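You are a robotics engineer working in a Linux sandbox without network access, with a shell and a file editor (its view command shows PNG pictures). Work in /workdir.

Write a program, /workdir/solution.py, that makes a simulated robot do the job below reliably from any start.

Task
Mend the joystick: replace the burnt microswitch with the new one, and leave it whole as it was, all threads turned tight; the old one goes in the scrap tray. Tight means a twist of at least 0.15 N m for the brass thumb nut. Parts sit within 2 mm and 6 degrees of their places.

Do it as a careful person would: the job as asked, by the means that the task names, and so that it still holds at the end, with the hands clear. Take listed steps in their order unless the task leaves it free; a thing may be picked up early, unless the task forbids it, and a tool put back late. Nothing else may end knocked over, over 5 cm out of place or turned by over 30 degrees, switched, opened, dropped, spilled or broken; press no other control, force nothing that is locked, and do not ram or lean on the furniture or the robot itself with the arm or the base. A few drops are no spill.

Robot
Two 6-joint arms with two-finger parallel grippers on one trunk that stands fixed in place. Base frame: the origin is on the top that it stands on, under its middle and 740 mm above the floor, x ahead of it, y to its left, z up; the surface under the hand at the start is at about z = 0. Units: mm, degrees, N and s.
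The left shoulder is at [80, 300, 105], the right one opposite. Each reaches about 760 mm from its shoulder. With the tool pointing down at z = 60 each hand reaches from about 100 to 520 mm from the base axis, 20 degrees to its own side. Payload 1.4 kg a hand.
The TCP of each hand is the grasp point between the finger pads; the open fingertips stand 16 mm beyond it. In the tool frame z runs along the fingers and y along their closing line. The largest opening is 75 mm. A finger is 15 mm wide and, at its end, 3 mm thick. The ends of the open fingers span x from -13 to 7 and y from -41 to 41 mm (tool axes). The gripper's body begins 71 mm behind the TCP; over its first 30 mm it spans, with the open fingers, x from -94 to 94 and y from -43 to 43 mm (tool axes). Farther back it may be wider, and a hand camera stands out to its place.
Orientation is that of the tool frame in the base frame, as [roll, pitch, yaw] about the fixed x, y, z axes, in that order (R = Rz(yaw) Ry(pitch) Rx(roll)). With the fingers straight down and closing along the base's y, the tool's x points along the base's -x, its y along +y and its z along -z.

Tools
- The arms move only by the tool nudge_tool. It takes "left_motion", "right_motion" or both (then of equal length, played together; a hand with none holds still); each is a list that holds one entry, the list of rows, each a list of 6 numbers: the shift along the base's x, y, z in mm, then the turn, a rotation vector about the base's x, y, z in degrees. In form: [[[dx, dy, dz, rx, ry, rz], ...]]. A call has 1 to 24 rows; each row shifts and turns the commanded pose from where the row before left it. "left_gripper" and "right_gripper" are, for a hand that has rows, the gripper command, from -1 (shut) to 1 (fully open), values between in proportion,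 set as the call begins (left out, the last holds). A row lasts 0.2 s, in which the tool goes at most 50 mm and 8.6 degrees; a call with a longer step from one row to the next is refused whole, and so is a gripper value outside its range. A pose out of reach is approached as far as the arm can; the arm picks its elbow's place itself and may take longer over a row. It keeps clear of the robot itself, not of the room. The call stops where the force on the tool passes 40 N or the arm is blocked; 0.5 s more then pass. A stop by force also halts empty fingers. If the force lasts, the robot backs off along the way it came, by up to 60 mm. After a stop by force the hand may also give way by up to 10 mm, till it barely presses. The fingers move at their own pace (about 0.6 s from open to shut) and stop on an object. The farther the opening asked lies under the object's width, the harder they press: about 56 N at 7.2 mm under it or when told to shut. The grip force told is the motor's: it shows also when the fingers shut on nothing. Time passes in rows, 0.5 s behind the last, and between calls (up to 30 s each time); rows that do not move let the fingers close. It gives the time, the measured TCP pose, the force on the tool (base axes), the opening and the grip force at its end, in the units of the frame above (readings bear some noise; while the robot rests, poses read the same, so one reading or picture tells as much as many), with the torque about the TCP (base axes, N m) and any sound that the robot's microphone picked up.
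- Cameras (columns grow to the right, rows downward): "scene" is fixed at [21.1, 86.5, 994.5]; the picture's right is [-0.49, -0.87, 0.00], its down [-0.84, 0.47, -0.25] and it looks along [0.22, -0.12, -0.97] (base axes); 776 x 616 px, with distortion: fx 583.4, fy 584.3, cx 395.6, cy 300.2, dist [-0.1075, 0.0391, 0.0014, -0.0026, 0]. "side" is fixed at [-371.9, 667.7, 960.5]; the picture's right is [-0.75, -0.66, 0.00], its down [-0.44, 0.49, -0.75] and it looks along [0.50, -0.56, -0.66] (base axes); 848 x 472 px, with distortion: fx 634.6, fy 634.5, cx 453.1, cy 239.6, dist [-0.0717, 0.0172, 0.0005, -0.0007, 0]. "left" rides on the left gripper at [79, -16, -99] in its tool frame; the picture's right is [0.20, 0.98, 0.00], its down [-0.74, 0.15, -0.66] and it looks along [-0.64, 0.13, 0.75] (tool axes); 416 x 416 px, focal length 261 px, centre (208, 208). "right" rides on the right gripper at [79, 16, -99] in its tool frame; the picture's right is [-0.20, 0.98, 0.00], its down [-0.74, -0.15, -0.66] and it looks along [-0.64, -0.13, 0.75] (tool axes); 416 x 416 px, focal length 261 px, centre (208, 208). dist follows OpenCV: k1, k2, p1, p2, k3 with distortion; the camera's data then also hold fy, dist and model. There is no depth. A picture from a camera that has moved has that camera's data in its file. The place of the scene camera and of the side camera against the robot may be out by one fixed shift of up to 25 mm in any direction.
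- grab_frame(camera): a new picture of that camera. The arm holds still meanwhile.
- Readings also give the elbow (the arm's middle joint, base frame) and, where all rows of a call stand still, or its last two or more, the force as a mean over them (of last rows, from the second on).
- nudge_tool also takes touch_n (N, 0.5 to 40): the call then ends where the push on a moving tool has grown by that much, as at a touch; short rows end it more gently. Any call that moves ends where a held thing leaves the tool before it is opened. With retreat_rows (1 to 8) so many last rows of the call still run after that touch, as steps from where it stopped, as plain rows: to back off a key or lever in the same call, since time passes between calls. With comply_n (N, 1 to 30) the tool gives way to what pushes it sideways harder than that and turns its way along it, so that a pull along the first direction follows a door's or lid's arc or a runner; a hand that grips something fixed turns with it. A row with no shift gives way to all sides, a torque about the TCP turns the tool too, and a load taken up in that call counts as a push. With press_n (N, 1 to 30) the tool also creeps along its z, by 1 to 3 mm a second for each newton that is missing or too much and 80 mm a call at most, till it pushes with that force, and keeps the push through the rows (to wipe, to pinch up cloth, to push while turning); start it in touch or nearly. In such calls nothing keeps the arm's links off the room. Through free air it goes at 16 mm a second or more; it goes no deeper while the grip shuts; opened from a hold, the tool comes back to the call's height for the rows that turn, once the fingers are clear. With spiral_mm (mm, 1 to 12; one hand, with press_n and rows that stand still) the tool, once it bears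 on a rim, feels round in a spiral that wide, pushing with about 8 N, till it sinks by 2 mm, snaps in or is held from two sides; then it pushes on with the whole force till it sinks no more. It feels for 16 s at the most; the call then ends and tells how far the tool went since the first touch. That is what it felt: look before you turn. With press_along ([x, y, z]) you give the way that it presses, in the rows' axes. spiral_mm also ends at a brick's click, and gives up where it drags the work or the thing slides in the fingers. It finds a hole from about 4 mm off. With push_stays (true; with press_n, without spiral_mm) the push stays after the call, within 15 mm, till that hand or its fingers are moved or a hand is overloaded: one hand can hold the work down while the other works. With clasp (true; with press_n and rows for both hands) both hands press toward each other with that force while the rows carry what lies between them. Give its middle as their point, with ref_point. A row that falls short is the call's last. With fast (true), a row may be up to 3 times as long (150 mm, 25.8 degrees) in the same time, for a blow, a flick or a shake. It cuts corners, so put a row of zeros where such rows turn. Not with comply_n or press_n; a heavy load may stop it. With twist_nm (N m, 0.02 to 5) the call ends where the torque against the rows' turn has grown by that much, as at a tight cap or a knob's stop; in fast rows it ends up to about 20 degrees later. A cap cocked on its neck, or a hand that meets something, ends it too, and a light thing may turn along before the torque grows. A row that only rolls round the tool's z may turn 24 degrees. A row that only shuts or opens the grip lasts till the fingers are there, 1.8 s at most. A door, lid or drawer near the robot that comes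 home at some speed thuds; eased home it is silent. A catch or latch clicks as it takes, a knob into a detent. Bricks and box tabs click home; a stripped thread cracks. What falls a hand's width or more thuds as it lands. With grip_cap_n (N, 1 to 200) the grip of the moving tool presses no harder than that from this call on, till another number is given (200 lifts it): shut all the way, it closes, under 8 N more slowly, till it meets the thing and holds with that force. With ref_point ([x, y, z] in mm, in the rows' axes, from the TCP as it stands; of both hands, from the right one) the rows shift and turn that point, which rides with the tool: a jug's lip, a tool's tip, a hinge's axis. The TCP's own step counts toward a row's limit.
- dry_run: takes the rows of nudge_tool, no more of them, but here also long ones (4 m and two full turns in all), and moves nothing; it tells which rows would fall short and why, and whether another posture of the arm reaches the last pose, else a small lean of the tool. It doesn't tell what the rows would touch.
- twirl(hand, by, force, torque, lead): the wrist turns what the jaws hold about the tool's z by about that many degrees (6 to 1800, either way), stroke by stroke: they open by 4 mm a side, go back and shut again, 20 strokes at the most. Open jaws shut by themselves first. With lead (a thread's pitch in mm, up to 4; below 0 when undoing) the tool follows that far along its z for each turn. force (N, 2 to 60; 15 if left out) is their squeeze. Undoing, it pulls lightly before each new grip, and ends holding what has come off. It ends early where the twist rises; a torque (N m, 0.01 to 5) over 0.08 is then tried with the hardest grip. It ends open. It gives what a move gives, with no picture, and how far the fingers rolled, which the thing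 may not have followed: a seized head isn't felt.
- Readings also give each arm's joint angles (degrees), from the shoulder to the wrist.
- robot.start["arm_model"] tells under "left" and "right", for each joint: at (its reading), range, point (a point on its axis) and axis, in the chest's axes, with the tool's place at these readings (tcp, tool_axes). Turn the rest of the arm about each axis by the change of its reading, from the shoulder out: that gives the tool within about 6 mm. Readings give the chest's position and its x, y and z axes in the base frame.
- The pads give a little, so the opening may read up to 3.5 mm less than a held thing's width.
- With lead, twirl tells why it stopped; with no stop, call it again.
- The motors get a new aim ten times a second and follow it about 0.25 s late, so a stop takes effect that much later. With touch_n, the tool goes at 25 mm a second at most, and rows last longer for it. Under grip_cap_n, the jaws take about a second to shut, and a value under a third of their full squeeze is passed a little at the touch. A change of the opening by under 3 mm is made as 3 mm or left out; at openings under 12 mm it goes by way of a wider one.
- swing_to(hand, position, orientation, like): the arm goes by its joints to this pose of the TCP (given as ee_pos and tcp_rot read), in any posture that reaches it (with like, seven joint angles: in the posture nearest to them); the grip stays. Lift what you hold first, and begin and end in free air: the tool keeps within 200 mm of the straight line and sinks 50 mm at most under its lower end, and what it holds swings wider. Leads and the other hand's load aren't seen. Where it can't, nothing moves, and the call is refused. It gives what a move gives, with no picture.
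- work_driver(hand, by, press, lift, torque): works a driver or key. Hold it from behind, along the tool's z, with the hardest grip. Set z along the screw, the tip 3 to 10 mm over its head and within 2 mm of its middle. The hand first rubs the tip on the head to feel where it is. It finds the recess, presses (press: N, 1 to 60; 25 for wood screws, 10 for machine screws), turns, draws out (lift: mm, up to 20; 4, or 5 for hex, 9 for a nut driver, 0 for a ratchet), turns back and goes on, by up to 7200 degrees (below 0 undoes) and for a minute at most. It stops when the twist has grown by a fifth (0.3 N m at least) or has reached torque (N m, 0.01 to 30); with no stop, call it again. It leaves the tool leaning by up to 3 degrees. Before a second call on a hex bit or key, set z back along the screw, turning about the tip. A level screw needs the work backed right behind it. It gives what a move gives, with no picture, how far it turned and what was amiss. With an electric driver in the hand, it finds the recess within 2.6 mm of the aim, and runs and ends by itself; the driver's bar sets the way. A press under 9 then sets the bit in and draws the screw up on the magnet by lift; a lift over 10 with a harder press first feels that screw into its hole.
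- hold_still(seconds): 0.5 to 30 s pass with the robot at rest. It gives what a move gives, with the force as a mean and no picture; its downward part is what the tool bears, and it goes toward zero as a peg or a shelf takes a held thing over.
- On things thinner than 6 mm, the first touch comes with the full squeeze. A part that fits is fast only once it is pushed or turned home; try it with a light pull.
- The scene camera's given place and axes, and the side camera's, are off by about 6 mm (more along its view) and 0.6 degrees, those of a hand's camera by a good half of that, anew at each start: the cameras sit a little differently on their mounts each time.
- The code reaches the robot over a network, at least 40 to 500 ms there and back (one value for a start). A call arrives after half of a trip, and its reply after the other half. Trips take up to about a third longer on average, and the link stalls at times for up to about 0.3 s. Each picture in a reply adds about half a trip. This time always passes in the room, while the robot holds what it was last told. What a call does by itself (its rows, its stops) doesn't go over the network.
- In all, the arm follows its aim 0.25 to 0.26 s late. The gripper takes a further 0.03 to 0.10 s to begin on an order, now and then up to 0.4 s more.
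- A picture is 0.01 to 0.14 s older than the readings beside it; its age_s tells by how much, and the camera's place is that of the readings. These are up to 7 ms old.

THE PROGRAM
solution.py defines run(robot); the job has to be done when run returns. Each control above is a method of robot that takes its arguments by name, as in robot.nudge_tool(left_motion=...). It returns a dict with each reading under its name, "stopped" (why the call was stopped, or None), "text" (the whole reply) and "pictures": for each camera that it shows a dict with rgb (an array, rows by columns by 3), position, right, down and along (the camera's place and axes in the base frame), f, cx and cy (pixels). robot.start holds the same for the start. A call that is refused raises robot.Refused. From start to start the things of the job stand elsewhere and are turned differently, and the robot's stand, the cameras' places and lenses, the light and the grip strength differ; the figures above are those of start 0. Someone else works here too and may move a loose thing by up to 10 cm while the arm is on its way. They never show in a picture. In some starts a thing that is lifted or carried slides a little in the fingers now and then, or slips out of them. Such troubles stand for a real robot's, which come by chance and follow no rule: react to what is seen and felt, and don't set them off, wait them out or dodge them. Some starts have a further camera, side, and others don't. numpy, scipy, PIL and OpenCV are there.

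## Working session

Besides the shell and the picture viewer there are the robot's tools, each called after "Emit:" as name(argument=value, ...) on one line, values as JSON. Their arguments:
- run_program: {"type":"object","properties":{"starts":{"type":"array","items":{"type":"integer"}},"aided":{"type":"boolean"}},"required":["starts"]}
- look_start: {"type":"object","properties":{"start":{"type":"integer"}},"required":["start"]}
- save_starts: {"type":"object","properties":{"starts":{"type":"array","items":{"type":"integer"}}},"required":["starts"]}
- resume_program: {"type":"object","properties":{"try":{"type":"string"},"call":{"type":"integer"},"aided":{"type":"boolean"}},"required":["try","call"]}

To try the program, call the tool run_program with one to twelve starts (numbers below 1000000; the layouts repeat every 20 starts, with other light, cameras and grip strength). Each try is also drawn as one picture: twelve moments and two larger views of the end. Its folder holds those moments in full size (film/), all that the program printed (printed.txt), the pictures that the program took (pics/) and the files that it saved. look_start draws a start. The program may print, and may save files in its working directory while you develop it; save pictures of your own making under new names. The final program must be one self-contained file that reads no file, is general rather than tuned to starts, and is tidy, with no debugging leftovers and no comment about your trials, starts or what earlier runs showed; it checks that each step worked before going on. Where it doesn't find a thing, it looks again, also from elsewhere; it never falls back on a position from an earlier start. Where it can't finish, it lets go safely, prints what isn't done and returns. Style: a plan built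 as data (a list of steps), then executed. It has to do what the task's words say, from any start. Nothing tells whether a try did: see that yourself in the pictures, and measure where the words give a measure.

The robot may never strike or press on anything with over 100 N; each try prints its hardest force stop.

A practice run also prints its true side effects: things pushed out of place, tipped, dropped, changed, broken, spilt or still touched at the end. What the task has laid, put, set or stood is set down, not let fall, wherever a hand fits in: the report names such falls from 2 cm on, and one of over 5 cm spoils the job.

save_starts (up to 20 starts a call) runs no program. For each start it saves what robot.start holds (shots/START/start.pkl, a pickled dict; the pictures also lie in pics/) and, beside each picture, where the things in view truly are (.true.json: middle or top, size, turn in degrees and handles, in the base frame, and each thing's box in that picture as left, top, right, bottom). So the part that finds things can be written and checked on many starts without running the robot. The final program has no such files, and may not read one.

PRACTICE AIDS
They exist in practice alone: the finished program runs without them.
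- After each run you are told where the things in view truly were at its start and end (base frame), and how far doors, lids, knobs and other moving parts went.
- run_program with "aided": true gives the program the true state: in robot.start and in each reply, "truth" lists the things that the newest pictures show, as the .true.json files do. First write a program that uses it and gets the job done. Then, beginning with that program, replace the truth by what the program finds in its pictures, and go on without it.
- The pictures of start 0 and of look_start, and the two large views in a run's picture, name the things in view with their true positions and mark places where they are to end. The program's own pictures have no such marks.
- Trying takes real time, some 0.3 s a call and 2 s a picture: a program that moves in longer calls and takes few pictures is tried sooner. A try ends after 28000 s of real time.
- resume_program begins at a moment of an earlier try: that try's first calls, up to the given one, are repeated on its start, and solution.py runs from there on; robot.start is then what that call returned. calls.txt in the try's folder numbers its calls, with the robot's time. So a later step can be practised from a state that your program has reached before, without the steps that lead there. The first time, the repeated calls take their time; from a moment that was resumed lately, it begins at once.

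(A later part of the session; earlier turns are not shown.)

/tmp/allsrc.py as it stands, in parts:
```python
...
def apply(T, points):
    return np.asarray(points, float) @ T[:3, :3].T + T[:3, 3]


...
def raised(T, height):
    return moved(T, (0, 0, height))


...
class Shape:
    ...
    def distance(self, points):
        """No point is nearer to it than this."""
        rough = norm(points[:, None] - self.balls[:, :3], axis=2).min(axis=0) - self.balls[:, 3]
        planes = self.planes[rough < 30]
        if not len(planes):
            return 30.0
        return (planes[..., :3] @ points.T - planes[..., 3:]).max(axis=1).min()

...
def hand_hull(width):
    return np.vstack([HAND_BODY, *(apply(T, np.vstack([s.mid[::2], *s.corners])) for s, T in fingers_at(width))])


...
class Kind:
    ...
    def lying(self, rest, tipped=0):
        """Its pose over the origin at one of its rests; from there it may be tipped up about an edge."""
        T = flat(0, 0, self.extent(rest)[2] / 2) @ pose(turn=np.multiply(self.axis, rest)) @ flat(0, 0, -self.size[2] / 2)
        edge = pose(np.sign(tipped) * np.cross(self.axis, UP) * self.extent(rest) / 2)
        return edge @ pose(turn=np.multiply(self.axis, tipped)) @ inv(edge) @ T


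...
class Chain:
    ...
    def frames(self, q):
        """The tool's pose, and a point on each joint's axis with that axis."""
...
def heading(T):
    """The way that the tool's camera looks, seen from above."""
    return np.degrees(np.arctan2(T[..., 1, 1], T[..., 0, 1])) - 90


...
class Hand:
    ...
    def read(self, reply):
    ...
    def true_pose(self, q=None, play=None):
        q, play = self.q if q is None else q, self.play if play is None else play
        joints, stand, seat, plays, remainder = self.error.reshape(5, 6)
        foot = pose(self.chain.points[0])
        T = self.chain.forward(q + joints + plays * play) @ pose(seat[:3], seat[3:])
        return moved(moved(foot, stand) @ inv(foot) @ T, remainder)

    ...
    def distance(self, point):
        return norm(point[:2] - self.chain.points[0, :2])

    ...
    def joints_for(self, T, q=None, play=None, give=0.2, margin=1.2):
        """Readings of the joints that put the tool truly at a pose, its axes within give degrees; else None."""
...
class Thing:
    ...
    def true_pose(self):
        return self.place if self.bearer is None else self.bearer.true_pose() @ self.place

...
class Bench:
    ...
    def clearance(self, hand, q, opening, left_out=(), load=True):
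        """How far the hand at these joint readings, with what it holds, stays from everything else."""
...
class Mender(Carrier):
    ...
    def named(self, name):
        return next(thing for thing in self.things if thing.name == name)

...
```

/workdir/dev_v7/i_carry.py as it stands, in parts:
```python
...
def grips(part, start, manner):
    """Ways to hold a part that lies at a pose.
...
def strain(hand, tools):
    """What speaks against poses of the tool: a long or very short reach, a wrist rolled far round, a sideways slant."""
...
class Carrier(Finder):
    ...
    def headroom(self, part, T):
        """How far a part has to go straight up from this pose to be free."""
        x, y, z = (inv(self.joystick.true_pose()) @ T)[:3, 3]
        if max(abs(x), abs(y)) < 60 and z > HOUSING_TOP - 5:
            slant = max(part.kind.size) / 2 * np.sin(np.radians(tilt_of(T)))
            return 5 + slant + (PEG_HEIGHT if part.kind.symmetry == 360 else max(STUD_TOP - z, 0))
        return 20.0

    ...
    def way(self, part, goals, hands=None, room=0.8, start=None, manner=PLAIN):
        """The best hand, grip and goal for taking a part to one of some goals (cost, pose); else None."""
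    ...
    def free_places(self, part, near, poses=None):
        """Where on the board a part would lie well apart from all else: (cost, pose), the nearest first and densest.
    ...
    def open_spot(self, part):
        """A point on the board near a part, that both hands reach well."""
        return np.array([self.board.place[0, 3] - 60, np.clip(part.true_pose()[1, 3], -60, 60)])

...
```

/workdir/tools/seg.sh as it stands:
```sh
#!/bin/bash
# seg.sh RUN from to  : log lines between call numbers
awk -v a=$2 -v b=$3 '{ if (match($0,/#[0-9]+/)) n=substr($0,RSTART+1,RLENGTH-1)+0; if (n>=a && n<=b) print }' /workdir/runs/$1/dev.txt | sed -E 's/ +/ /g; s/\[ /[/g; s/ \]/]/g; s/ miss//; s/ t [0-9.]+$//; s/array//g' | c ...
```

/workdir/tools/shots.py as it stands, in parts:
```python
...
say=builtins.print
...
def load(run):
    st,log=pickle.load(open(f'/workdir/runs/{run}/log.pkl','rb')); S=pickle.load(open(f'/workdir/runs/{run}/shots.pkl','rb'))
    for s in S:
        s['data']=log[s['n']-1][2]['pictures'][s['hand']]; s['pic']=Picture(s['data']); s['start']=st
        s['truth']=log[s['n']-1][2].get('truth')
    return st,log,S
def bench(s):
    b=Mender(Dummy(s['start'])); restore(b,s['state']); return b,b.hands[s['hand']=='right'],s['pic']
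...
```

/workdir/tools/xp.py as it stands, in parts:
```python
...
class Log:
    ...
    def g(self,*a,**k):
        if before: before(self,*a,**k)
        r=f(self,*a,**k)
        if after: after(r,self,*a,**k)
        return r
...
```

```bash
cd /workdir && export OMP_NUM_THREADS=1; bash tools/seg.sh 022_start1208 160 240 210 | grep -v 'come_down\|SINK\|lower\|sink' | head -70
```

```text
 spot #160 find left gate plate [('0.58', 355, 1, 10, 1, '0.66', 0, ''), ('0.48', 355, 0, 26, -177, '0.62', 180, 'A172')]
== close_look gate plate #160
 go #161 left [364. -8. 89.] -45 [1.75 -0.6 1.81 -0.38 -0.29 -0.15]
 spot #162 close_look left gate plate [('0.68', 357, -3, 10, 0, '0.75', 0, '')]
FOUND gate plate [357. -2. 18.] rest 0 tilt 0 [('gate p', [358.0, 2.0, 15.0], -89.0, 0)]
STEP park link board #162 t None
== park link board #162
== pick link board #162 right
 go #164 left [210. 430. 190.] -40 [-1.78 -2.56 -1.99 3.24 -2.08 1.29]
 go #165 right [247. -66. 137.] 90 [2.54 0.53 4.28 0.58 -0.32 0.2]
 fit #166 sight joystick 0.54 104 [-0.1 0.74 0.41 0.42 -0. 0.12]
 fit #169 sight joystick 0.59 115 [1.08 -0.7 -0.49 -0.06 0.05 -0.17]
 fit #171 sight joystick 0.58 104 [-0.7 0.21 -0.04 -0.14 -0.11 -0.17]
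 jaws #172 52.5 55.0 19.2 [-0.5 0.1 2.2]
 #173 nudge_tool {} stopped in row 11 (right hand): the held thing left the tool; the commanded pose is now the measured one ['stopped in row 11 (right hand): the held thing left the tool; the commanded pose is
Trouble: the link board slipped out of the fingers.
== park link board #173
 go #174 right [170. -160. 170.] 52 [-0.01 0.27 1.59 0.15 0.05 0.04]
 spot #175 find right link board [('0.55', 250, -62, 97, 0, '0.69', 0, 'A0'), ('0.29', 159, -120, 0, -90, '0.57', 0, '')]
== close_look link board #175
 go #176 right [257. -52. 175.] 51 [-5.27 -3.18 -0.38 -0.65 0.82 -0.33]
 spot #177 close_look right link board []
 go #178 right [243. -51. 175.] -239 [4.15 2.06 -2.49 3.97 -3.96 -0.59]
 spot #179 close_look right link board [('0.22', 140, 223, 7, 89, '0.74', 180, '')]
 go #180 right [152. 228. 72.] 21 [-0.24 -2.94 -3.49 11.29 -2.23 -0.05]
 spot #181 close_look right link board []
== close_look link board #181
 go #182 right [155. -127. 127.] 61 [0.23 2.72 4.53 0.88 0.02 0.45]
 spot #183 close_look right link board [('0.59', 250, -60, 98, 2, '0.73', 0, 'A1')]
 go #184 right [244. -50. 177.] -238 [0.41 -1.32 -0.06 2.8 -2.87 -0.88]
 spot #185 close_look right link board []
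 go #186 right [210. -430. 190.] 40 [1.93 -0.8 0. -7.8 -8.52 -2.7]
 go #187 left [190. 46. 170.] -63 [1.04 -1.22 -0.04 0.63 0.16 -0.2]
 spot #188 find left link board [('0.57', 248, -67, 97, -1, '0.71', 0, 'A0')]
== close_look link board #188
 go #189 left [210. 430. 190.] -40 [1.84 1.27 2.03 3.85 -2.67 1.05]
 go #190 right [255. -57. 174.] 51 [-2.75 -3.2 0.91 -0.43 0.79 0.46]
 spot #191 close_look right link board []
 go #192 right [241. -56. 174.] -239 [3.17 2.88 -1.83 3.1 -3.35 -0.77]
 spot #193 close_look right link board []
 go #194 right [130. -25. 170.] -18 [0.08 -1.55 0.21 5.26 -1.25 1.36]
 spot #195 find right link board [('0.62', 249, -61, 99, -1, '0.75', 0, 'A0')]
== close_look link board #195
 go #196 right [256. -52. 177.] 52 [-1.58 1.01 0.69 0.32 -0.62 -0.13]
 spot #197 close_look right link board []
 go #198 right [242. -51. 177.] -238 [-0. -1.55 -0.27 3.93 -3.46 -0.67]
 spot #199 close_look right link board [('0.21', 138, 219, 0, 89, '0.74', 0, '')]
 go #200 right [150. 224. 77.] 21 [0.15 0.65 -0.26 11.74 -2.77 -0.24]
 spot #201 close_look right link board []
 go #203 right [210. -430. 190.] 40 [1.68 -0.49 2.45 -7.88 -8.6 -2.26]
 go #204 left [124. -79. 170.] 7 [1.65 2.37 0.91 -2.88 0.42 -0.17]
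 spot #205 find left link board [('0.60', 248, -64, 97, 0, '0.73', 0, 'A0')]
== close_look link board #205
 go #206 left [210. 430. 190.] -40 [3.46 2.19 0.99 4.12 -2.84 1.11]
 go #207 right [256. -55. 175.] 51 [-2.04 -1.41 0.12 -0.68 1.13 0.25]
 spot #208 close_look right link board []
 go #209 right [242. -54. 175.] -239 [0.73 -0.11 -0.33 3.45 -3.36 -0.31]
 spot #210 close_look right link board [('0.22', 137, 220, 0, -89, '0.73', 0, '')]
 go #211 right [140. 221. 102.] 22 [-0.53 1.95 2.82 13.96 -2.95 0.12]
 spot #212 close_look right link board [('0.58', 119, 234, 0, 89, '0.70', 0, ''), ('0.42', 119, 196, 7, 90, '0.65', 180, ''), ('0.40', 97, 214, 53, 90, '0.51', 0, 'A33')]
FOUND link board [120. 232. 6.] rest 0 tilt 0 []
STEP identify new switch #212 t None
== identify new switch #212
 go #213 right [252. -53. 180.] 52 [4.01 -1.38 -0.64 0.33 -1.09 -0.3]
 fit #214 sight joystick 0.56 91 [0.54 -1.22 0.82 -0.14 -0.18 0.27]
 go #215 right [243. -42. 155.] -258 [-3.51 -0.71 1.55 0.07 -0.43 0.28]
 fit #216 sight joystick 0.55 66 [-1.11 -0.44 -0.04 -0.16 0.43 -0.21]
 go #217 right [256. -60. 180.] 2 [-0.56 2.03 0.74 2.36 -1.24 0.27]
 fit #218 sight joystick 0.43 60 [0.98 -0.31 -0.77 -0.16 -0.46 -0.25]
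STEP scrap burnt switch #218 t None
```

```bash
cd /workdir && export OMP_NUM_THREADS=1; bash tools/seg.sh 022_start211 274 298 330 | grep -v 'SINK\|lower\|sink' | head -50
```

```text
 pick #274 [-0.61 -0.99 0.53 -0.49 0.05 -0.06] F [-0.5 -0.6 -0.9] w 27.0 28.2
 fit #275 watch_held new switch 0.80 40 [-0.01 -0.74 0.24 0.09 -0.03 -0.11]
 fit #275 watch_held new switch 0.81 41 [-0.01 -0.82 0.17 1.22 -0.04 -0.15]
DROP ('new switch', 0) #276 [65.6, 144.0, 73.2]
Trouble: the new switch slipped out of the fingers.
== mount new switch #279
 go #280 right [210. -430. 190.] 40 [3.01 -0.1 4.88 -5.49 -6.76 -2.04]
 go #281 left [149. 185. 170.] -52 [0.13 2.22 -1.41 -0.48 -0.21 0.28]
 spot #282 find left new switch []
 go #283 left [210. 430. 190.] -40 [1.59 0.25 -2.83 5.51 -4.98 1.69]
 go #284 right [177. -25. 170.] 67 [1.51 -1.35 -1.33 -0.29 0.82 0.06]
 spot #285 find right new switch [('0.67', 60, 150, 0, 73, '0.84', 0, ''), ('0.33', 68, 140, 14, 28, '0.55', -90, ''), ('0.26', 58, 127, 14, 50, '0.57', 90, '')]
== close_look new switch #285
 go #286 right [210. -430. 190.] 40 [-1.84 0.03 -1.34 -6.3 -5.51 -1.54]
 go #287 left [60. 158. 131.] -90 [0.08 -0.25 2.44 -0.16 -0.26 0.24]
 spot #288 close_look left new switch [('0.75', 62, 145, 0, 74, '0.85', 0, ''), ('0.43', 57, 154, 14, -47, '0.68', 90, ''), ('0.35', 192, -126, 20, -87, '0.71', 180, '')]
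FOUND new switch [62. 144. 8.] rest 0 tilt 0 [('micros', [62.0, 148.0, 5.0], 72.0, 0)]
== pick new switch #288 right
 go #289 left [210. 430. 190.] -40 [-2.48 1.06 -1.23 5.88 -5.86 1.29]
 #290 nudge_tool {'right_gripper': 0.01333333333333342} None ['right hand out of reach, approached as far as the arm can: row 23 (row 23: the arm would meet the other arm; short by 9.0 mm and 1.0 degrees)', 'the right forearm leant on something, up to 8 N'] 727.1
 #291 nudge_tool {'right_gripper': 0.01333333333333342} None ['right hand out of reach, approached as far as the arm can: row 1 (row 1: the arm would meet the other arm; short by 20.0 mm and 2.0 degrees)', 'the right forearm leant on something, up to 6 N'] 728.0
Trouble: the right arm was stopped on its way.
== mount new switch #291
== pick new switch #291 right
 #292 nudge_tool {'right_gripper': 0.01333333333333342} None ['right hand out of reach, approached as far as the arm can: row 1 (row 1: the arm would meet the other arm; short by 22.0 mm and 2.0 degrees)', 'the right forearm leant on something, up to 5 N'] 729.1
 #293 nudge_tool {'right_gripper': 0.01333333333333342} None ['right hand out of reach, approached as far as the arm can: row 1 (row 1: the arm would meet the other arm; short by 21.0 mm and 2.0 degrees)', 'the right forearm leant on something, up to 5 N'] 730.1
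Trouble: the right arm was stopped on its way.
== mount new switch #293
== pick new switch #293 right
 #294 nudge_tool {'right_gripper': 0.01333333333333342} None ['right hand out of reach, approached as far as the arm can: row 1 (row 1: the arm would meet the other arm; short by 21.0 mm and 2.0 degrees)', 'the left forearm leant on something, up to 6 N'] 731.3
 #295 nudge_tool {'right_gripper': 0.01333333333333342} None ['right hand out of reach, approached as far as the arm can: row 1 (row 1: the arm would meet the other arm; short by 21.0 mm and 2.0 degrees)', 'the left forearm leant on something, up to 6 N'] 732.3
Trouble: the right arm was stopped on its way.
== mount new switch #295
== pick new switch #295 right
 #296 nudge_tool {'right_gripper': 0.01333333333333342} None ['right hand out of reach, approached as far as the arm can: row 1 (row 1: the arm would meet the other arm; short by 22.0 mm and 2.0 degrees)', 'the left forearm leant on something, up to 6 N'] 733.5
 #297 nudge_tool {'right_gripper': 0.01333333333333342} None ['right hand out of reach, approached as far as the arm can: row 1 (row 1: the arm would meet the other arm; short by 21.0 mm and 2.0 degrees)', 'the left forearm leant on something, up to 6 N'] 734.5
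Trouble: the right arm was stopped on its way.
STEP let_go None #297
STEP withdraw None #297
 #298 nudge_tool {} None ['the left forearm leant on something, up to 6 N'] 740.1
 go #298 right [210. -430. 190.] 40 [-2.1 7.26 -6.34 -5.32 -6.27 -0.87]
Not done: put in the new switch; put back the link board; put back the gate plate; put back the dust guard; screw on the right thumb nut; screw on the left thumb nut; tighten the left thumb nut; tighten the right thumb nut; look over the result; take the hands clear
END 740.1 298 cpu 152.314975691
```

```bash
cd /workdir && export OMP_NUM_THREADS=1; cat > /tmp/v2.py <<'E'
__name__='x'
exec(open('/workdir/tools/shots.py').read())
st,log,S=load('022_start211')
b,h,pic=bench([s for s in S if s['n']==288][0])
for n in (263,264,265,266,267,289,290,291,294):
    k,a,r=log[n-1]
    if k!='nudge_tool': continue
    say(n,[x for x in a if 'motion' in x], r['stopped'])
    for h in b.hands:
        q=np.array(r[h.name+'_joint angles'])[JOINTS]; T,p,ax=h.chain.frames(q)
        say('   ',h.name,q.round(),T[:3,3].round(),round(heading(T)),'elbow',np.round(r[h.name+'_elbow']),p[2:].round().tolist())
say(log[289][2]['text'][-900:])
E
python /tmp/v2.py; python tools/shots.py 022_start1208 4 1 "(0,0,416,416)" 175 177 179 183 210 212 214 216
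```

```text
263 ['right_motion'] None
    left [-34. -18. 103.  86.  81. -72.] [216. 425. 194.] -38 elbow [  7. 264. 355.] [[7.0, 264.0, 355.0], [204.0, 398.0, 438.0], [246.0, 426.0, 371.0], [221.0, 403.0, 331.0]]
    right [ 89.  43.  63.  79. 104. 106.] [ 65. 144.  46.] -17 elbow [  62. -101.  299.] [[62.0, -101.0, 299.0], [65.0, 151.0, 292.0], [65.0, 185.0, 215.0], [73.0, 142.0, 184.0]]
265 ['right_motion'] None
    left [-34. -18. 103.  86.  81. -72.] [216. 425. 194.] -38 elbow [  7. 264. 355.] [[7.0, 264.0, 355.0], [204.0, 398.0, 438.0], [246.0, 426.0, 371.0], [221.0, 403.0, 330.0]]
    right [ 89.  44.  63.  78. 104. 107.] [ 63. 145.  39.] -17 elbow [ 62. -98. 297.] [[62.0, -98.0, 297.0], [65.0, 154.0, 285.0], [65.0, 186.0, 207.0], [73.0, 144.0, 177.0]]
266 ['right_motion'] None
    left [-34. -18. 103.  86.  81. -72.] [216. 425. 194.] -38 elbow [  7. 264. 355.] [[7.0, 264.0, 355.0], [204.0, 398.0, 438.0], [246.0, 426.0, 371.0], [221.0, 403.0, 330.0]]
    right [ 90.  43.  65.  76. 104. 107.] [ 61. 147.  32.] -17 elbow [ 61. -99. 297.] [[61.0, -99.0, 298.0], [63.0, 152.0, 278.0], [63.0, 186.0, 201.0], [71.0, 144.0, 170.0]]
289 ['left_motion'] None
    left [-36. -20. 106.  85.  80. -75.] [211. 426. 187.] -39 elbow [  2. 258. 353.] [[2.0, 258.0, 353.0], [197.0, 398.0, 431.0], [238.0, 428.0, 364.0], [214.0, 404.0, 323.0]]
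    right [-32. -22. 108.  84.  84. -71.] [ 206. -421.  186.] 39 elbow [  -7. -258.  350.] [[-7.0, -258.0, 350.0], [196.0, -386.0, 428.0], [240.0, -413.0, 362.0], [214.0, -393.0, 321.0]]
290 ['right_motion'] None
    left [-36. -20. 106.  85.  80. -75.] [211. 426. 187.] -39 elbow [  2. 258. 353.] [[2.0, 258.0, 353.0], [197.0, 398.0, 431.0], [238.0, 428.0, 364.0], [214.0, 404.0, 323.0]]
    right [ 90.  31.  58.  85. 110. 104.] [ 75. 135. 149.] -13 elbow [  59. -142.  330.] [[59.0, -143.0, 330.0], [58.0, 102.0, 392.0], [58.0, 148.0, 322.0], [70.0, 112.0, 285.0]]
291 ['right_motion'] None
    left [-36. -20. 106.  85.  80. -75.] [211. 426. 187.] -39 elbow [  2. 258. 353.] [[2.0, 258.0, 353.0], [197.0, 398.0, 431.0], [238.0, 428.0, 364.0], [214.0, 404.0, 323.0]]
    right [ 90.  31.  58.  85. 110. 104.] [ 75. 135. 149.] -13 elbow [  59. -142.  330.] [[59.0, -143.0, 330.0], [58.0, 102.0, 392.0], [58.0, 148.0, 322.0], [70.0, 112.0, 286.0]]
294 ['right_motion'] None
    left [-36. -20. 106.  85.  80. -75.] [211. 426. 187.] -39 elbow [  2. 258. 353.] [[2.0, 258.0, 353.0], [197.0, 398.0, 431.0], [238.0, 428.0, 364.0], [214.0, 404.0, 324.0]]
    right [ 90.  32.  58.  85. 110. 104.] [ 75. 135. 149.] -13 elbow [  59. -142.  330.] [[59.0, -142.0, 330.0], [58.0, 102.0, 391.0], [58.0, 148.0, 321.0], [70.0, 112.0, 285.0]]
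]
left_tcp_rot: [173.5, 11.6, 139.4]
left_contact_force: [0.2, -0.2, -0.3]
left_ft_torque: [-0.01, -0.04, 0.01]
left_grip_width: 75.1
left_gripper_force: 0.1
left_joint angles: [-35.7, -20.3, 0.0, 106.1, 85.0, 80.4, -74.9]
left_elbow: [2.0, 258.0, 352.8]
right_ee_pos: [75.0, 135.0, 148.9]
right_tcp_rot: [169.6, 18.0, 163.4]
right_contact_force: [-0.2, -2.4, -1.2]
right_ft_torque: [-0.02, 0.03, 0.01]
right_grip_width: 37.8
right_gripper_force: 0.1
right_joint angles: [90.3, 31.4, 0.0, 58.2, 85.2, 110.1, 104.3]
right_elbow: [59.1, -142.1, 330.1]
right hand out of reach, approached as far as the arm can: row 23 (row 23: the arm would meet the other arm; short by 9.0 mm and 1.0 degrees)
right joints allow a turn about the tool's z of: [10.0, 0.0]
the right forearm leant on something, up to 8 N
chest position: [-0.0, -0.1, 105.1]
chest axes: [[1.0, 0.0, 0.0], [0.0, 1.0, 0.0], [0.0, 0.0, 1.0]]
```

View /workdir/out/m.png

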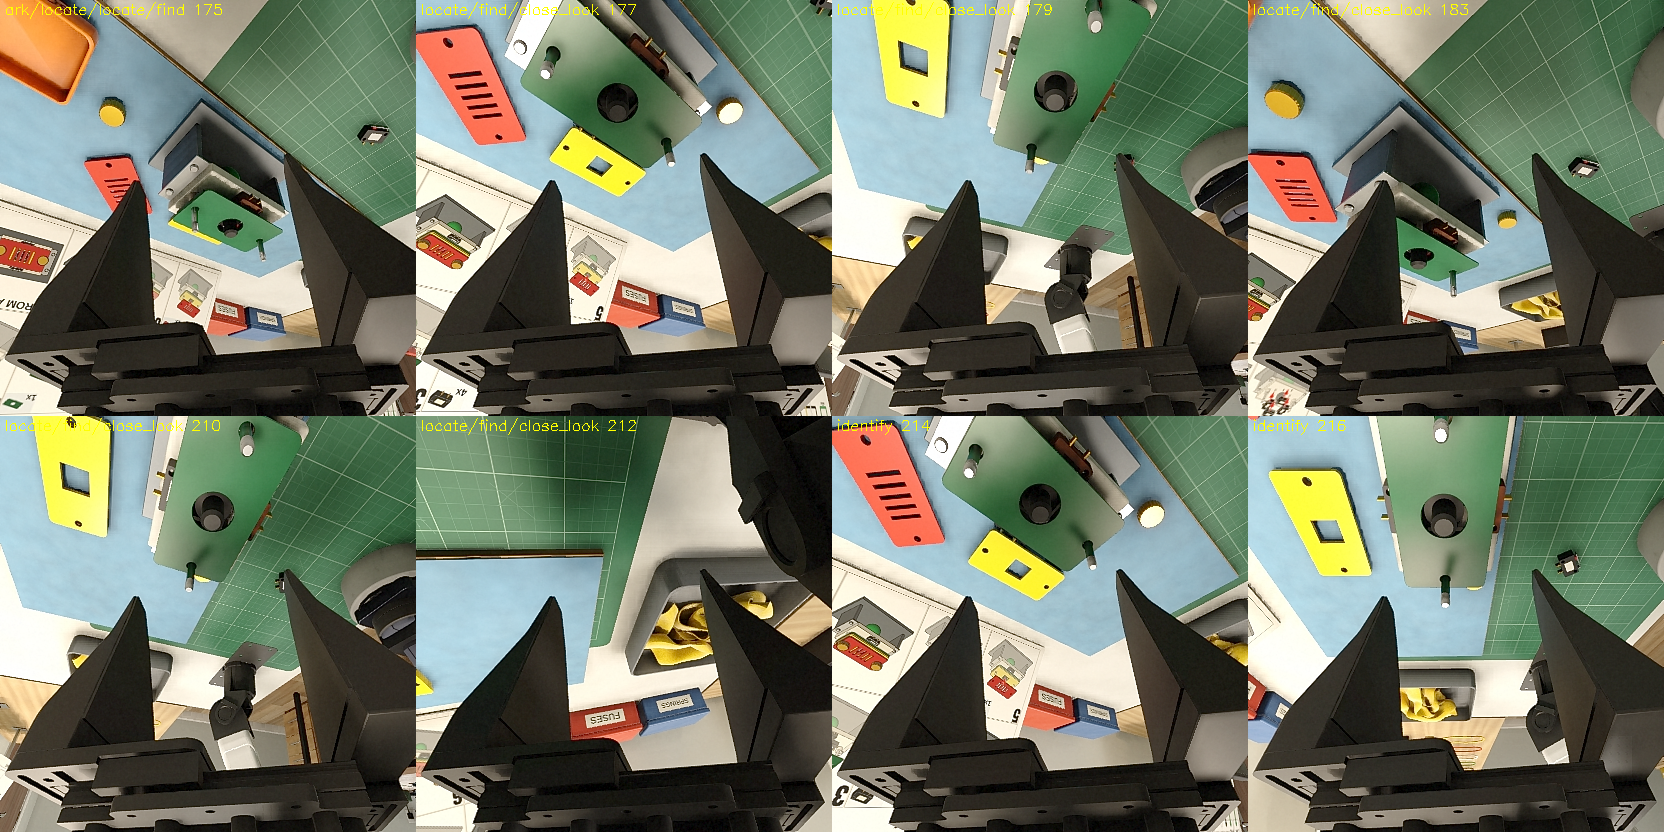

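```bash
cd /workdir && export OMP_NUM_THREADS=1; bash tools/seg.sh 022_start202 168 200 250 | grep -v 'SINK\|lower\|sink\| go ' | head -24; echo; grep -n 'RESULT\|Trouble\|FOUND' runs/022_start400/dev.txt | cut -c1-210 | head -40
```

```text
 pick #168 [0.63 -1.02 0.75 -0.24 0.01 -0.01] F [-0.1 0.6 -1.1] w 27.5 26.8
 fit #169 watch_held burnt switch 0.49 25 [0.22 -0.14 0.09 0.01 -0.03 -0.13]
 fit #169 watch_held burnt switch 0.49 25 [0.19 0.41 0.59 0.23 -0.03 -0.1]
DROP ('burnt switch', 0) #170 [235.0, -111.1, 170.6]
 #171 nudge_tool {'left_gripper': 0.15333333333333332} None ['heard: thud'] 429.4
Trouble: the burnt switch slipped out of the fingers.
== scrap burnt switch #173
 spot #176 find right burnt switch [('0.31', 268, -93, 28, -53, '0.61', -90, ''), ('0.37', 276, -78, 24, -10, '0.67', 180, '')]
== close_look burnt switch #176
 spot #178 close_look right burnt switch []
 spot #180 close_look right burnt switch [('0.23', 264, -91, 28, -180, '0.49', -90, ''), ('0.22', 205, -108, 10, -91, '0.80', 0, '')]
 spot #182 close_look right burnt switch []
 spot #185 find left burnt switch [('0.55', 248, -107, 24, 66, '0.77', 180, ''), ('0.46', 236, -95, 28, -32, '0.65', 90, '')]
== close_look burnt switch #185
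 spot #188 close_look right burnt switch []
 spot #190 close_look right burnt switch [('0.25', 275, -98, 28, -2, '0.48', -90, ''), ('0.24', 267, -85, 20, 90, '0.48', 180, '')]
 spot #193 close_look right burnt switch []
== close_look burnt switch #193
 spot #195 close_look right burnt switch [('0.22', 240, -113, 28, -90, '0.44', -90, '')]
 spot #197 close_look right burnt switch [('0.23', 247, -99, 24, 70, '0.44', 180, ''), ('0.20', 216, -80, 14, 164, '0.64', 90, '')]
 spot #199 close_look right burnt switch []

33:FOUND new switch [194. 150.  18.] rest 0 tilt 0 [('micros', [195.0, 153.0, 15.0], 58.0, 0)]
128:Trouble: the right nut slipped out of the fingers
154:FOUND right nut [261. -57. 125.] rest 0 tilt 35 [('brass ', [253.0, -50.0, 133.0], 139.0, 31)]
160:Trouble: the right nut is not where it was
201:FOUND right nut [226.  50.  94.] rest 90 tilt 3 []
203:Trouble: no hand can take the right nut to its place
392:Trouble: no hand can take the link board to its place
399:FOUND link board [312. 153.  16.] rest 0 tilt 0 [('link b', [313.0, 153.0, 13.0], -45.0, 0)]
400:Trouble: no hand can take the link board to its place
407:FOUND link board [311. 154.  16.] rest 0 tilt 0 [('link b', [313.0, 153.0, 13.0], -45.0, 0)]
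408:Trouble: no hand can take the link board to its place
427:FOUND link board [312. 153.  16.] rest 0 tilt 0 [('link b', [313.0, 153.0, 13.0], -45.0, 0)]
428:RESULT link board expected 0 [311. 154.  10.] found 0 [312. 153.  10.] False [('link b', [313.0, 153.0, 13.0], -45.0, 0)]
430:Trouble: no hand can take the link board to its place
519:Trouble: the link board is nowhere to be seen
527:FOUND link board [312. 153.  16.] rest 0 tilt 0 [('link b', [313.0, 153.0, 13.0], -45.0, 0)]
528:Trouble: no hand can take the link board to its place
534:FOUND link board [312. 154.  16.] rest 0 tilt 0 [('link b', [313.0, 153.0, 13.0], -45.0, 0)]
535:RESULT link board expected 0 [312. 153.  10.] found 0 [312. 154.  10.] False [('link b', [313.0, 153.0, 13.0], -45.0, 0)]
537:Trouble: no hand can take the dust guard to its place
545:FOUND dust guard [ 328. -131.   17.] rest 0 tilt 0 [('dust g', [328.0, -129.0, 14.0], -135.0, 0)]
546:Trouble: no hand can take the dust guard to its place
553:FOUND dust guard [ 327. -130.   17.] rest 0 tilt 0 [('dust g', [328.0, -129.0, 14.0], -135.0, 0)]
554:Trouble: no hand can take the dust guard to its place
632:Trouble: the dust guard is nowhere to be seen
639:FOUND dust guard [ 328. -131.   17.] rest 0 tilt 0 [('dust g', [328.0, -129.0, 14.0], -135.0, 0)]
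640:RESULT dust guard expected 0 [ 327. -130.   10.] found 0 [ 328. -131.   10.] False [('dust g', [328.0, -129.0, 14.0], -135.0, 0)]
642:Trouble: no hand can take the dust guard to its place
649:FOUND dust guard [ 328. -132.   17.] rest 0 tilt 0 [('dust g', [328.0, -129.0, 14.0], -135.0, 0)]
650:Trouble: no hand can take the dust guard to its place
742:Trouble: the dust guard is nowhere to be seen
749:FOUND dust guard [ 327. -132.   17.] rest 0 tilt 0 [('dust g', [328.0, -129.0, 14.0], -135.0, 0)]
750:RESULT dust guard expected 0 [ 328. -132.   10.] found 0 [ 327. -132.   10.] False [('dust g', [328.0, -129.0, 14.0], -135.0, 0)]
752:Trouble: no hand can take the gate plate to its place
760:FOUND gate plate [364.   6.  18.] rest 0 tilt 0 [('gate p', [365.0, 7.0, 15.0], -90.0, 0)]
761:Trouble: no hand can take the gate plate to its place
768:FOUND gate plate [364.   6.  18.] rest 0 tilt 0 [('gate p', [365.0, 7.0, 15.0], -90.0, 0)]
769:Trouble: no hand can take the gate plate to its place
821:FOUND gate plate [363.   5.  18.] rest 0 tilt 0 [('gate p', [365.0, 7.0, 15.0], -90.0, 0)]
822:RESULT gate plate expected 0 [364.   6.  10.] found 0 [363.   5.  10.] False [('gate p', [365.0, 7.0, 15.0], -90.0, 0)]
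```

```bash
cd /workdir && export OMP_NUM_THREADS=1; grep  'RESULT\|Trouble\|FOUND\|nudge' runs/022_start304/dev.txt | cut -c1-230 | head -40
```

```text
Trouble: no hand can take the left nut to its place
FOUND left nut [230. 208.  20.] rest 0 tilt 0 [('brass ', [229.0, 210.0, 17.0], -146.0, 0)]
Trouble: no hand can take the left nut to its place
FOUND left nut [230. 207.  20.] rest 0 tilt 0 [('brass ', [229.0, 210.0, 17.0], -146.0, 0)]
Trouble: no hand can take the left nut to its place
Trouble: the left nut is nowhere to be seen
FOUND left nut [232. 207.  13.] rest 180 tilt 0 [('brass ', [229.0, 210.0, 17.0], -146.0, 0)]
RESULT left nut expected 0 [230. 207.  10.] found 180 [232. 207.  23.] False [('brass ', [229.0, 210.0, 17.0], -146.0, 0), ('brass ', [248.0, 45.0, 128.0], -90.0, 0)]
Trouble: no hand can take the left nut to its place
FOUND left nut [231. 205.  13.] rest 180 tilt 0 [('brass ', [229.0, 210.0, 17.0], -146.0, 0)]
Trouble: no hand can take the left nut to its place
   #178 nudge_tool {'right_gripper': 1.0} None ['right hand out of reach, approached as far as the arm can: row 4 (row 4: the arm would meet the other arm; short by 3.0 mm and 0.0 degrees)'] 615.6
   #179 nudge_tool {'right_gripper': 1.0} None ['right hand out of reach, approached as far as the arm can: row 1 (row 1: the arm would meet the other arm; short by 4.0 mm and 1.0 degrees)'] 616.4
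Trouble: the right arm was stopped on its way
   #194 nudge_tool {'right_gripper': 1.0} None ['right hand out of reach, approached as far as the arm can: row 4 (row 4: the arm would meet the other arm; short by 9.0 mm and 0.0 degrees)'] 661.7
Trouble: the left nut is nowhere to be seen
FOUND left nut [232. 206.  13.] rest 180 tilt 0 [('brass ', [229.0, 210.0, 17.0], -146.0, 0)]
RESULT left nut expected 180 [231. 205.  22.] found 180 [232. 207.  23.] False [('brass ', [229.0, 210.0, 17.0], -146.0, 0), ('brass ', [248.0, 45.0, 128.0], -90.0, 0)]
Trouble: no hand can take the left nut to its place
FOUND left nut [232. 206.  13.] rest 180 tilt 0 [('brass ', [229.0, 210.0, 17.0], -146.0, 0)]
Trouble: no hand can take the left nut to its place
   #301 nudge_tool {'right_gripper': 1.0} None ['right hand out of reach, approached as far as the arm can: row 3 (row 3: the arm would meet the other arm; short by 3.0 mm and 0.0 degrees)'] 1012.4
   #302 nudge_tool {'right_gripper': 1.0} None ['right hand out of reach, approached as far as the arm can: row 1 (row 1: the arm would meet the other arm; short by 5.0 mm and 1.0 degrees)'] 1013.2
Trouble: the right arm was stopped on its way
Trouble: the left nut is nowhere to be seen
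FOUND left nut [231. 207.  20.] rest 0 tilt 0 [('brass ', [229.0, 210.0, 17.0], -146.0, 0)]
RESULT left nut expected 180 [231. 205.  22.] found 0 [231. 207.  10.] False [('brass ', [229.0, 210.0, 17.0], -146.0, 0), ('brass ', [248.0, 45.0, 128.0], -90.0, 0)]
Trouble: no hand can take the left nut to its place
FOUND left nut [230. 208.  20.] rest 0 tilt 0 [('brass ', [229.0, 210.0, 17.0], -146.0, 0)]
Trouble: no hand can take the left nut to its place
   #404 nudge_tool {'right_gripper': 1.0} None ['right hand out of reach, approached as far as the arm can: row 3 (row 3: the arm would meet the other arm; short by 4.0 mm and 0.0 degrees)'] 1357.7
   #405 nudge_tool {'right_gripper': 1.0} None ['right hand out of reach, approached as far as the arm can: row 1 (row 1: the arm would meet the other arm; short by 3.0 mm and 1.0 degrees)'] 1358.5
Trouble: the right arm was stopped on its way
FOUND left nut [231. 208.  20.] rest 0 tilt 0 [('brass ', [229.0, 210.0, 17.0], -146.0, 0)]
RESULT left nut expected 0 [231. 205.  22.] found 0 [231. 208.  10.] False [('brass ', [229.0, 210.0, 17.0], -146.0, 0), ('brass ', [248.0, 45.0, 128.0], -90.0, 0)]
Trouble: no hand can take the left nut to its place
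Trouble: the left nut is nowhere to be seen
FOUND left nut [232. 207.  13.] rest 180 tilt 0 [('brass ', [229.0, 210.0, 17.0], -146.0, 0)]
Trouble: no hand can take the left nut to its place
FOUND left nut [231. 204.  13.] rest 180 tilt 0 [('brass ', [229.0, 210.0, 17.0], -146.0, 0)]
```

```bash
cd /workdir && export OMP_NUM_THREADS=1; cat > /tmp/v3.py <<'E'
__name__='x'
exec(open('/workdir/tools/shots.py').read())
import collections
st,log,S=load('022_start304')
s=[s for s in S if s['n']<=55][-1]; b,h,pic=bench(s); t=b.named('left nut'); say(s['n'],s['tag'],t.place[:3,3],t.bearer,[ (h.true_pose()[:3,3].round(),h.width) for h in b.hands])
def why(hand,part,T,grip,room):
    tool,give=T@grip.T,0.3
    if strain(hand,tool)==np.inf: return 'strain'
    low=hand.joints_for(tool,give=give,margin=3)
    if low is None: return 'ik'
    high=hand.joints_for(raised(tool,b.headroom(part,T)),low,give=give+1)
    if high is None: return 'ikhigh'
    if b.board.shape.distance(apply(inv(b.board.place)@tool,hand_hull(grip.opening)))<.5: return 'board'
    c=[b.clearance(hand,q,grip.opening,[part,b.board],load=False) for q in (low,high)]
    return 'ok' if min(c)>=room else 'clear%d'%round(min(c))
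for manner in (0,1):
  for hand in b.hands: say(manner,hand.name,collections.Counter(why(hand,t,t.place,g,.8) for g in grips(t,t.place,manner)))
poses=[t.kind.lying(90,-10)]; P=b.free_places(t,b.open_spot(t),poses); say(len(P))
for hand in b.hands:
  G=[g for g in grips(t,t.place,1) if why(hand,t,t.place,g,.8)=='ok']
  say(hand.name,len(G),collections.Counter(why(hand,t,p,g,8) for g in G for _,p in P[:400:3] if strain(hand,p@g.T)<300))
t0=time.time(); say(b.way(t,P,None,8,None,1),time.time()-t0)
E
python /tmp/v3.py; diff dev_v6/i_carry.py dev/i_carry.py | head -120
```

```text
55 unscrew/park/set_down [229.2  207.85  10.  ] None [(array([229., 209.,  51.]), 40.2), (array([ 213., -427.,  186.]), 75.0)]
0 left Counter({'clear-3': 3, 'ok': 3, 'ik': 3, 'clear-1': 1, 'clear1': 1, 'clear0': 1})
0 right Counter({'strain': 12})
1 left Counter({'ik': 48, 'ok': 37, 'clear-4': 12, 'clear-2': 8, 'clear-1': 7, 'clear-3': 5, 'clear-5': 4, 'clear-6': 4, 'clear-13': 4, 'clear-24': 4, 'clear0': 3, 'clear-8': 2, 'clear-28': 2, 'clear-42': 2, 'clear-34': 2})
1 right Counter({'strain': 144})
736
left 37 Counter()
right 0 Counter()
None 0.7684812545776367
5a6,8
> PLAIN, AWKWARD, ROUGH = MANNERS = range(3)
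> 
> 
8a12
>     slack: np.ndarray  # how the part moves, in its own frame, as the jaws bring it straight
14,16c18,31
< def grips(part, awkward):
<     """The plain ways to hold a part; or the awkward ones, for tight spots and for turning it over."""
<     kind, ground = part.kind, part.kind.lying(part.rest)
---
> def straightened(part, start, line):
>     """A part's pose once a line through its middle has been brought level, and the like of it over the origin."""
>     middle = flat(0, 0, part.kind.size[2] / 2)
>     line = start[:3, :3] @ line
>     T = moved(start @ middle, np.r_[0, 0, 0, np.degrees(np.cross(line, unit(line * (1, 1, 0))))])
>     return T @ inv(middle), moved(T, part.height() / 2 * UP - T[:3, 3]) @ inv(middle)
> 
> 
> def grips(part, start, manner):
>     """Ways to hold a part that lies at a pose.
> 
>     Awkward ones are for tight spots and for turning it over; rough ones take it level and higher up, however it slants.
>     """
>     kind = part.kind
19,25c34,48
<     leans = (10, 25, -10, -25, 40, -40) if awkward else kind.leans
<     shifts = (0, 40, -40) if awkward and kind.large else (0,)
<     rooms = (kind.room, 6) if awkward else (kind.room,)
<     tip_gap = max(2.4, part.height() / 2 - 4) if part.rest else kind.tip_gap
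<     for (rank, lean), (side, cost), shift, room in product(enumerate(leans), sides.items(), shifts, rooms):
<         closing = ground @ flat(0, 0, 0, side)[:, 1]
<         if abs(closing[2]) < 0.1:
---
>     leans = (kind.leans, (10, 25, -10, -25, 40, -32), (0, 20, -20))[manner]
>     shifts = (0, 40, -40) if manner and kind.large else (0,)
>     rooms = (kind.room, 6) if manner else (kind.room,)
>     lowest = 0.8 if kind.large else max(2.4, part.height() / 2 - 4)
>     tip_gap = lowest if part.rest else min(kind.tip_gap, 3.5) if manner else kind.tip_gap
>     for side, cost in sides.items():
>         line, ground, slack = flat(0, 0, 0, side)[:3, 1], kind.lying(part.rest), np.eye(4)
>         if abs(ground[2, :3] @ line) > 0.1:
>             continue
>         if manner == ROUGH:
>             straight, ground = straightened(part, start, line)
>             slack = inv(start) @ straight
>         closing = ground[:3, :3] @ line
>         widths = kind.across if kind.across and side % 180 == 0 else kind.size[:1]
>         for (rank, lean), shift, room, lift in product(enumerate(leans), shifts, rooms, (0, 2.5, 5) if manner == ROUGH else (0,)):
27,29c50,53
<             T = moved(T, (0, shift, tip_gap + 5.7 * abs(np.sin(np.radians(lean)))) - apply(T, (0, 0, TIP)))
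<             widths = kind.across if kind.across and side % 180 == 0 else kind.size[:1]
<             yield Grip(inv(ground) @ T, widths, widths[0] + room, cost + 40 * rank + abs(shift) + 20 * (kind.room - room))
---
>             tip = ground[:3, 1] * shift + (tip_gap + lift + 5.7 * abs(np.sin(np.radians(lean)))) * UP
>             T = moved(T, tip - apply(T, (0, 0, TIP)))
>             yield Grip(inv(ground) @ T, slack, widths, widths[0] + room,
>                        cost + 40 * rank + abs(shift) + 20 * (kind.room - room) + 30 * lift)
70c94
<     def way(self, part, goals, hands=None, room=0.8, start=None, awkward=False):
---
>     def way(self, part, goals, hands=None, room=0.8, start=None, manner=PLAIN):
73c97
<             grip = Grip(inv(part.place), (), part.bearer.width + part.kind.room)
---
>             grip = Grip(inv(part.place), np.eye(4), (), part.bearer.width + part.kind.room)
77,78c101,102
<             holds = [(grip.cost + self.effort(hand, part, start, grip, 0.8), hand, grip)
<                      for hand in hands or self.hands for grip in grips(part, awkward)]
---
>             holds = [(grip.cost + self.effort(hand, part, start @ grip.slack, grip, 0.8), hand, grip)
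>                      for hand in hands or self.hands for grip in grips(part, start, manner)]
122,124c146,147
<         def best(ends, hands=None, room=8, plain=False, start=None):
<             ways = (self.way(part, ends, hands, room, start, awkward) for awkward in (False, True)[:2 - plain])
<             return next(filter(None, ways), None)
---
>         def best(ends, hands, room, manners, start=None):
>             return next(filter(None, (self.way(part, ends, hands, room, start, manner) for manner in manners)), None)
125a149
>         manners = (PLAIN,) if plain else (PLAIN, AWKWARD)
129c153
<             way = best(ends, hands, room, plain)
---
>             way = best(ends, hands, room, manners)
134c158,159
<             relay = best(halts) and best([halt for halt in halts if best(ends, hands, room, plain, halt[1])])
---
>             relay = best(halts, None, 8, MANNERS) and best(
>                 [halt for halt in halts if best(ends, hands, room, manners, halt[1])], None, 8, MANNERS)
135a161
>                 part.lost = part.bearer is None
148c174
<         self.travel(hand, raised(part.true_pose() @ grip.T, part.height() + 12), grip.opening)
---
>         self.travel(hand, raised(part.true_pose() @ grip.slack @ grip.T, part.height() + 12), grip.opening)
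150c176
<         self.reach_round(hand, base, lambda: part.true_pose() @ grip.T, part.height())
---
>         self.reach_round(hand, base, lambda: part.true_pose() @ grip.slack @ grip.T, part.height())
162c188
<                 self.watch(hand, thing)
---
>                 self.sight(hand, thing, hand.look())
179c205,206
<         part.hand_to(hand)
---
>         part.hand_to(hand, part.true_pose() @ grip.slack)
>         part.mistaken.clear()
```

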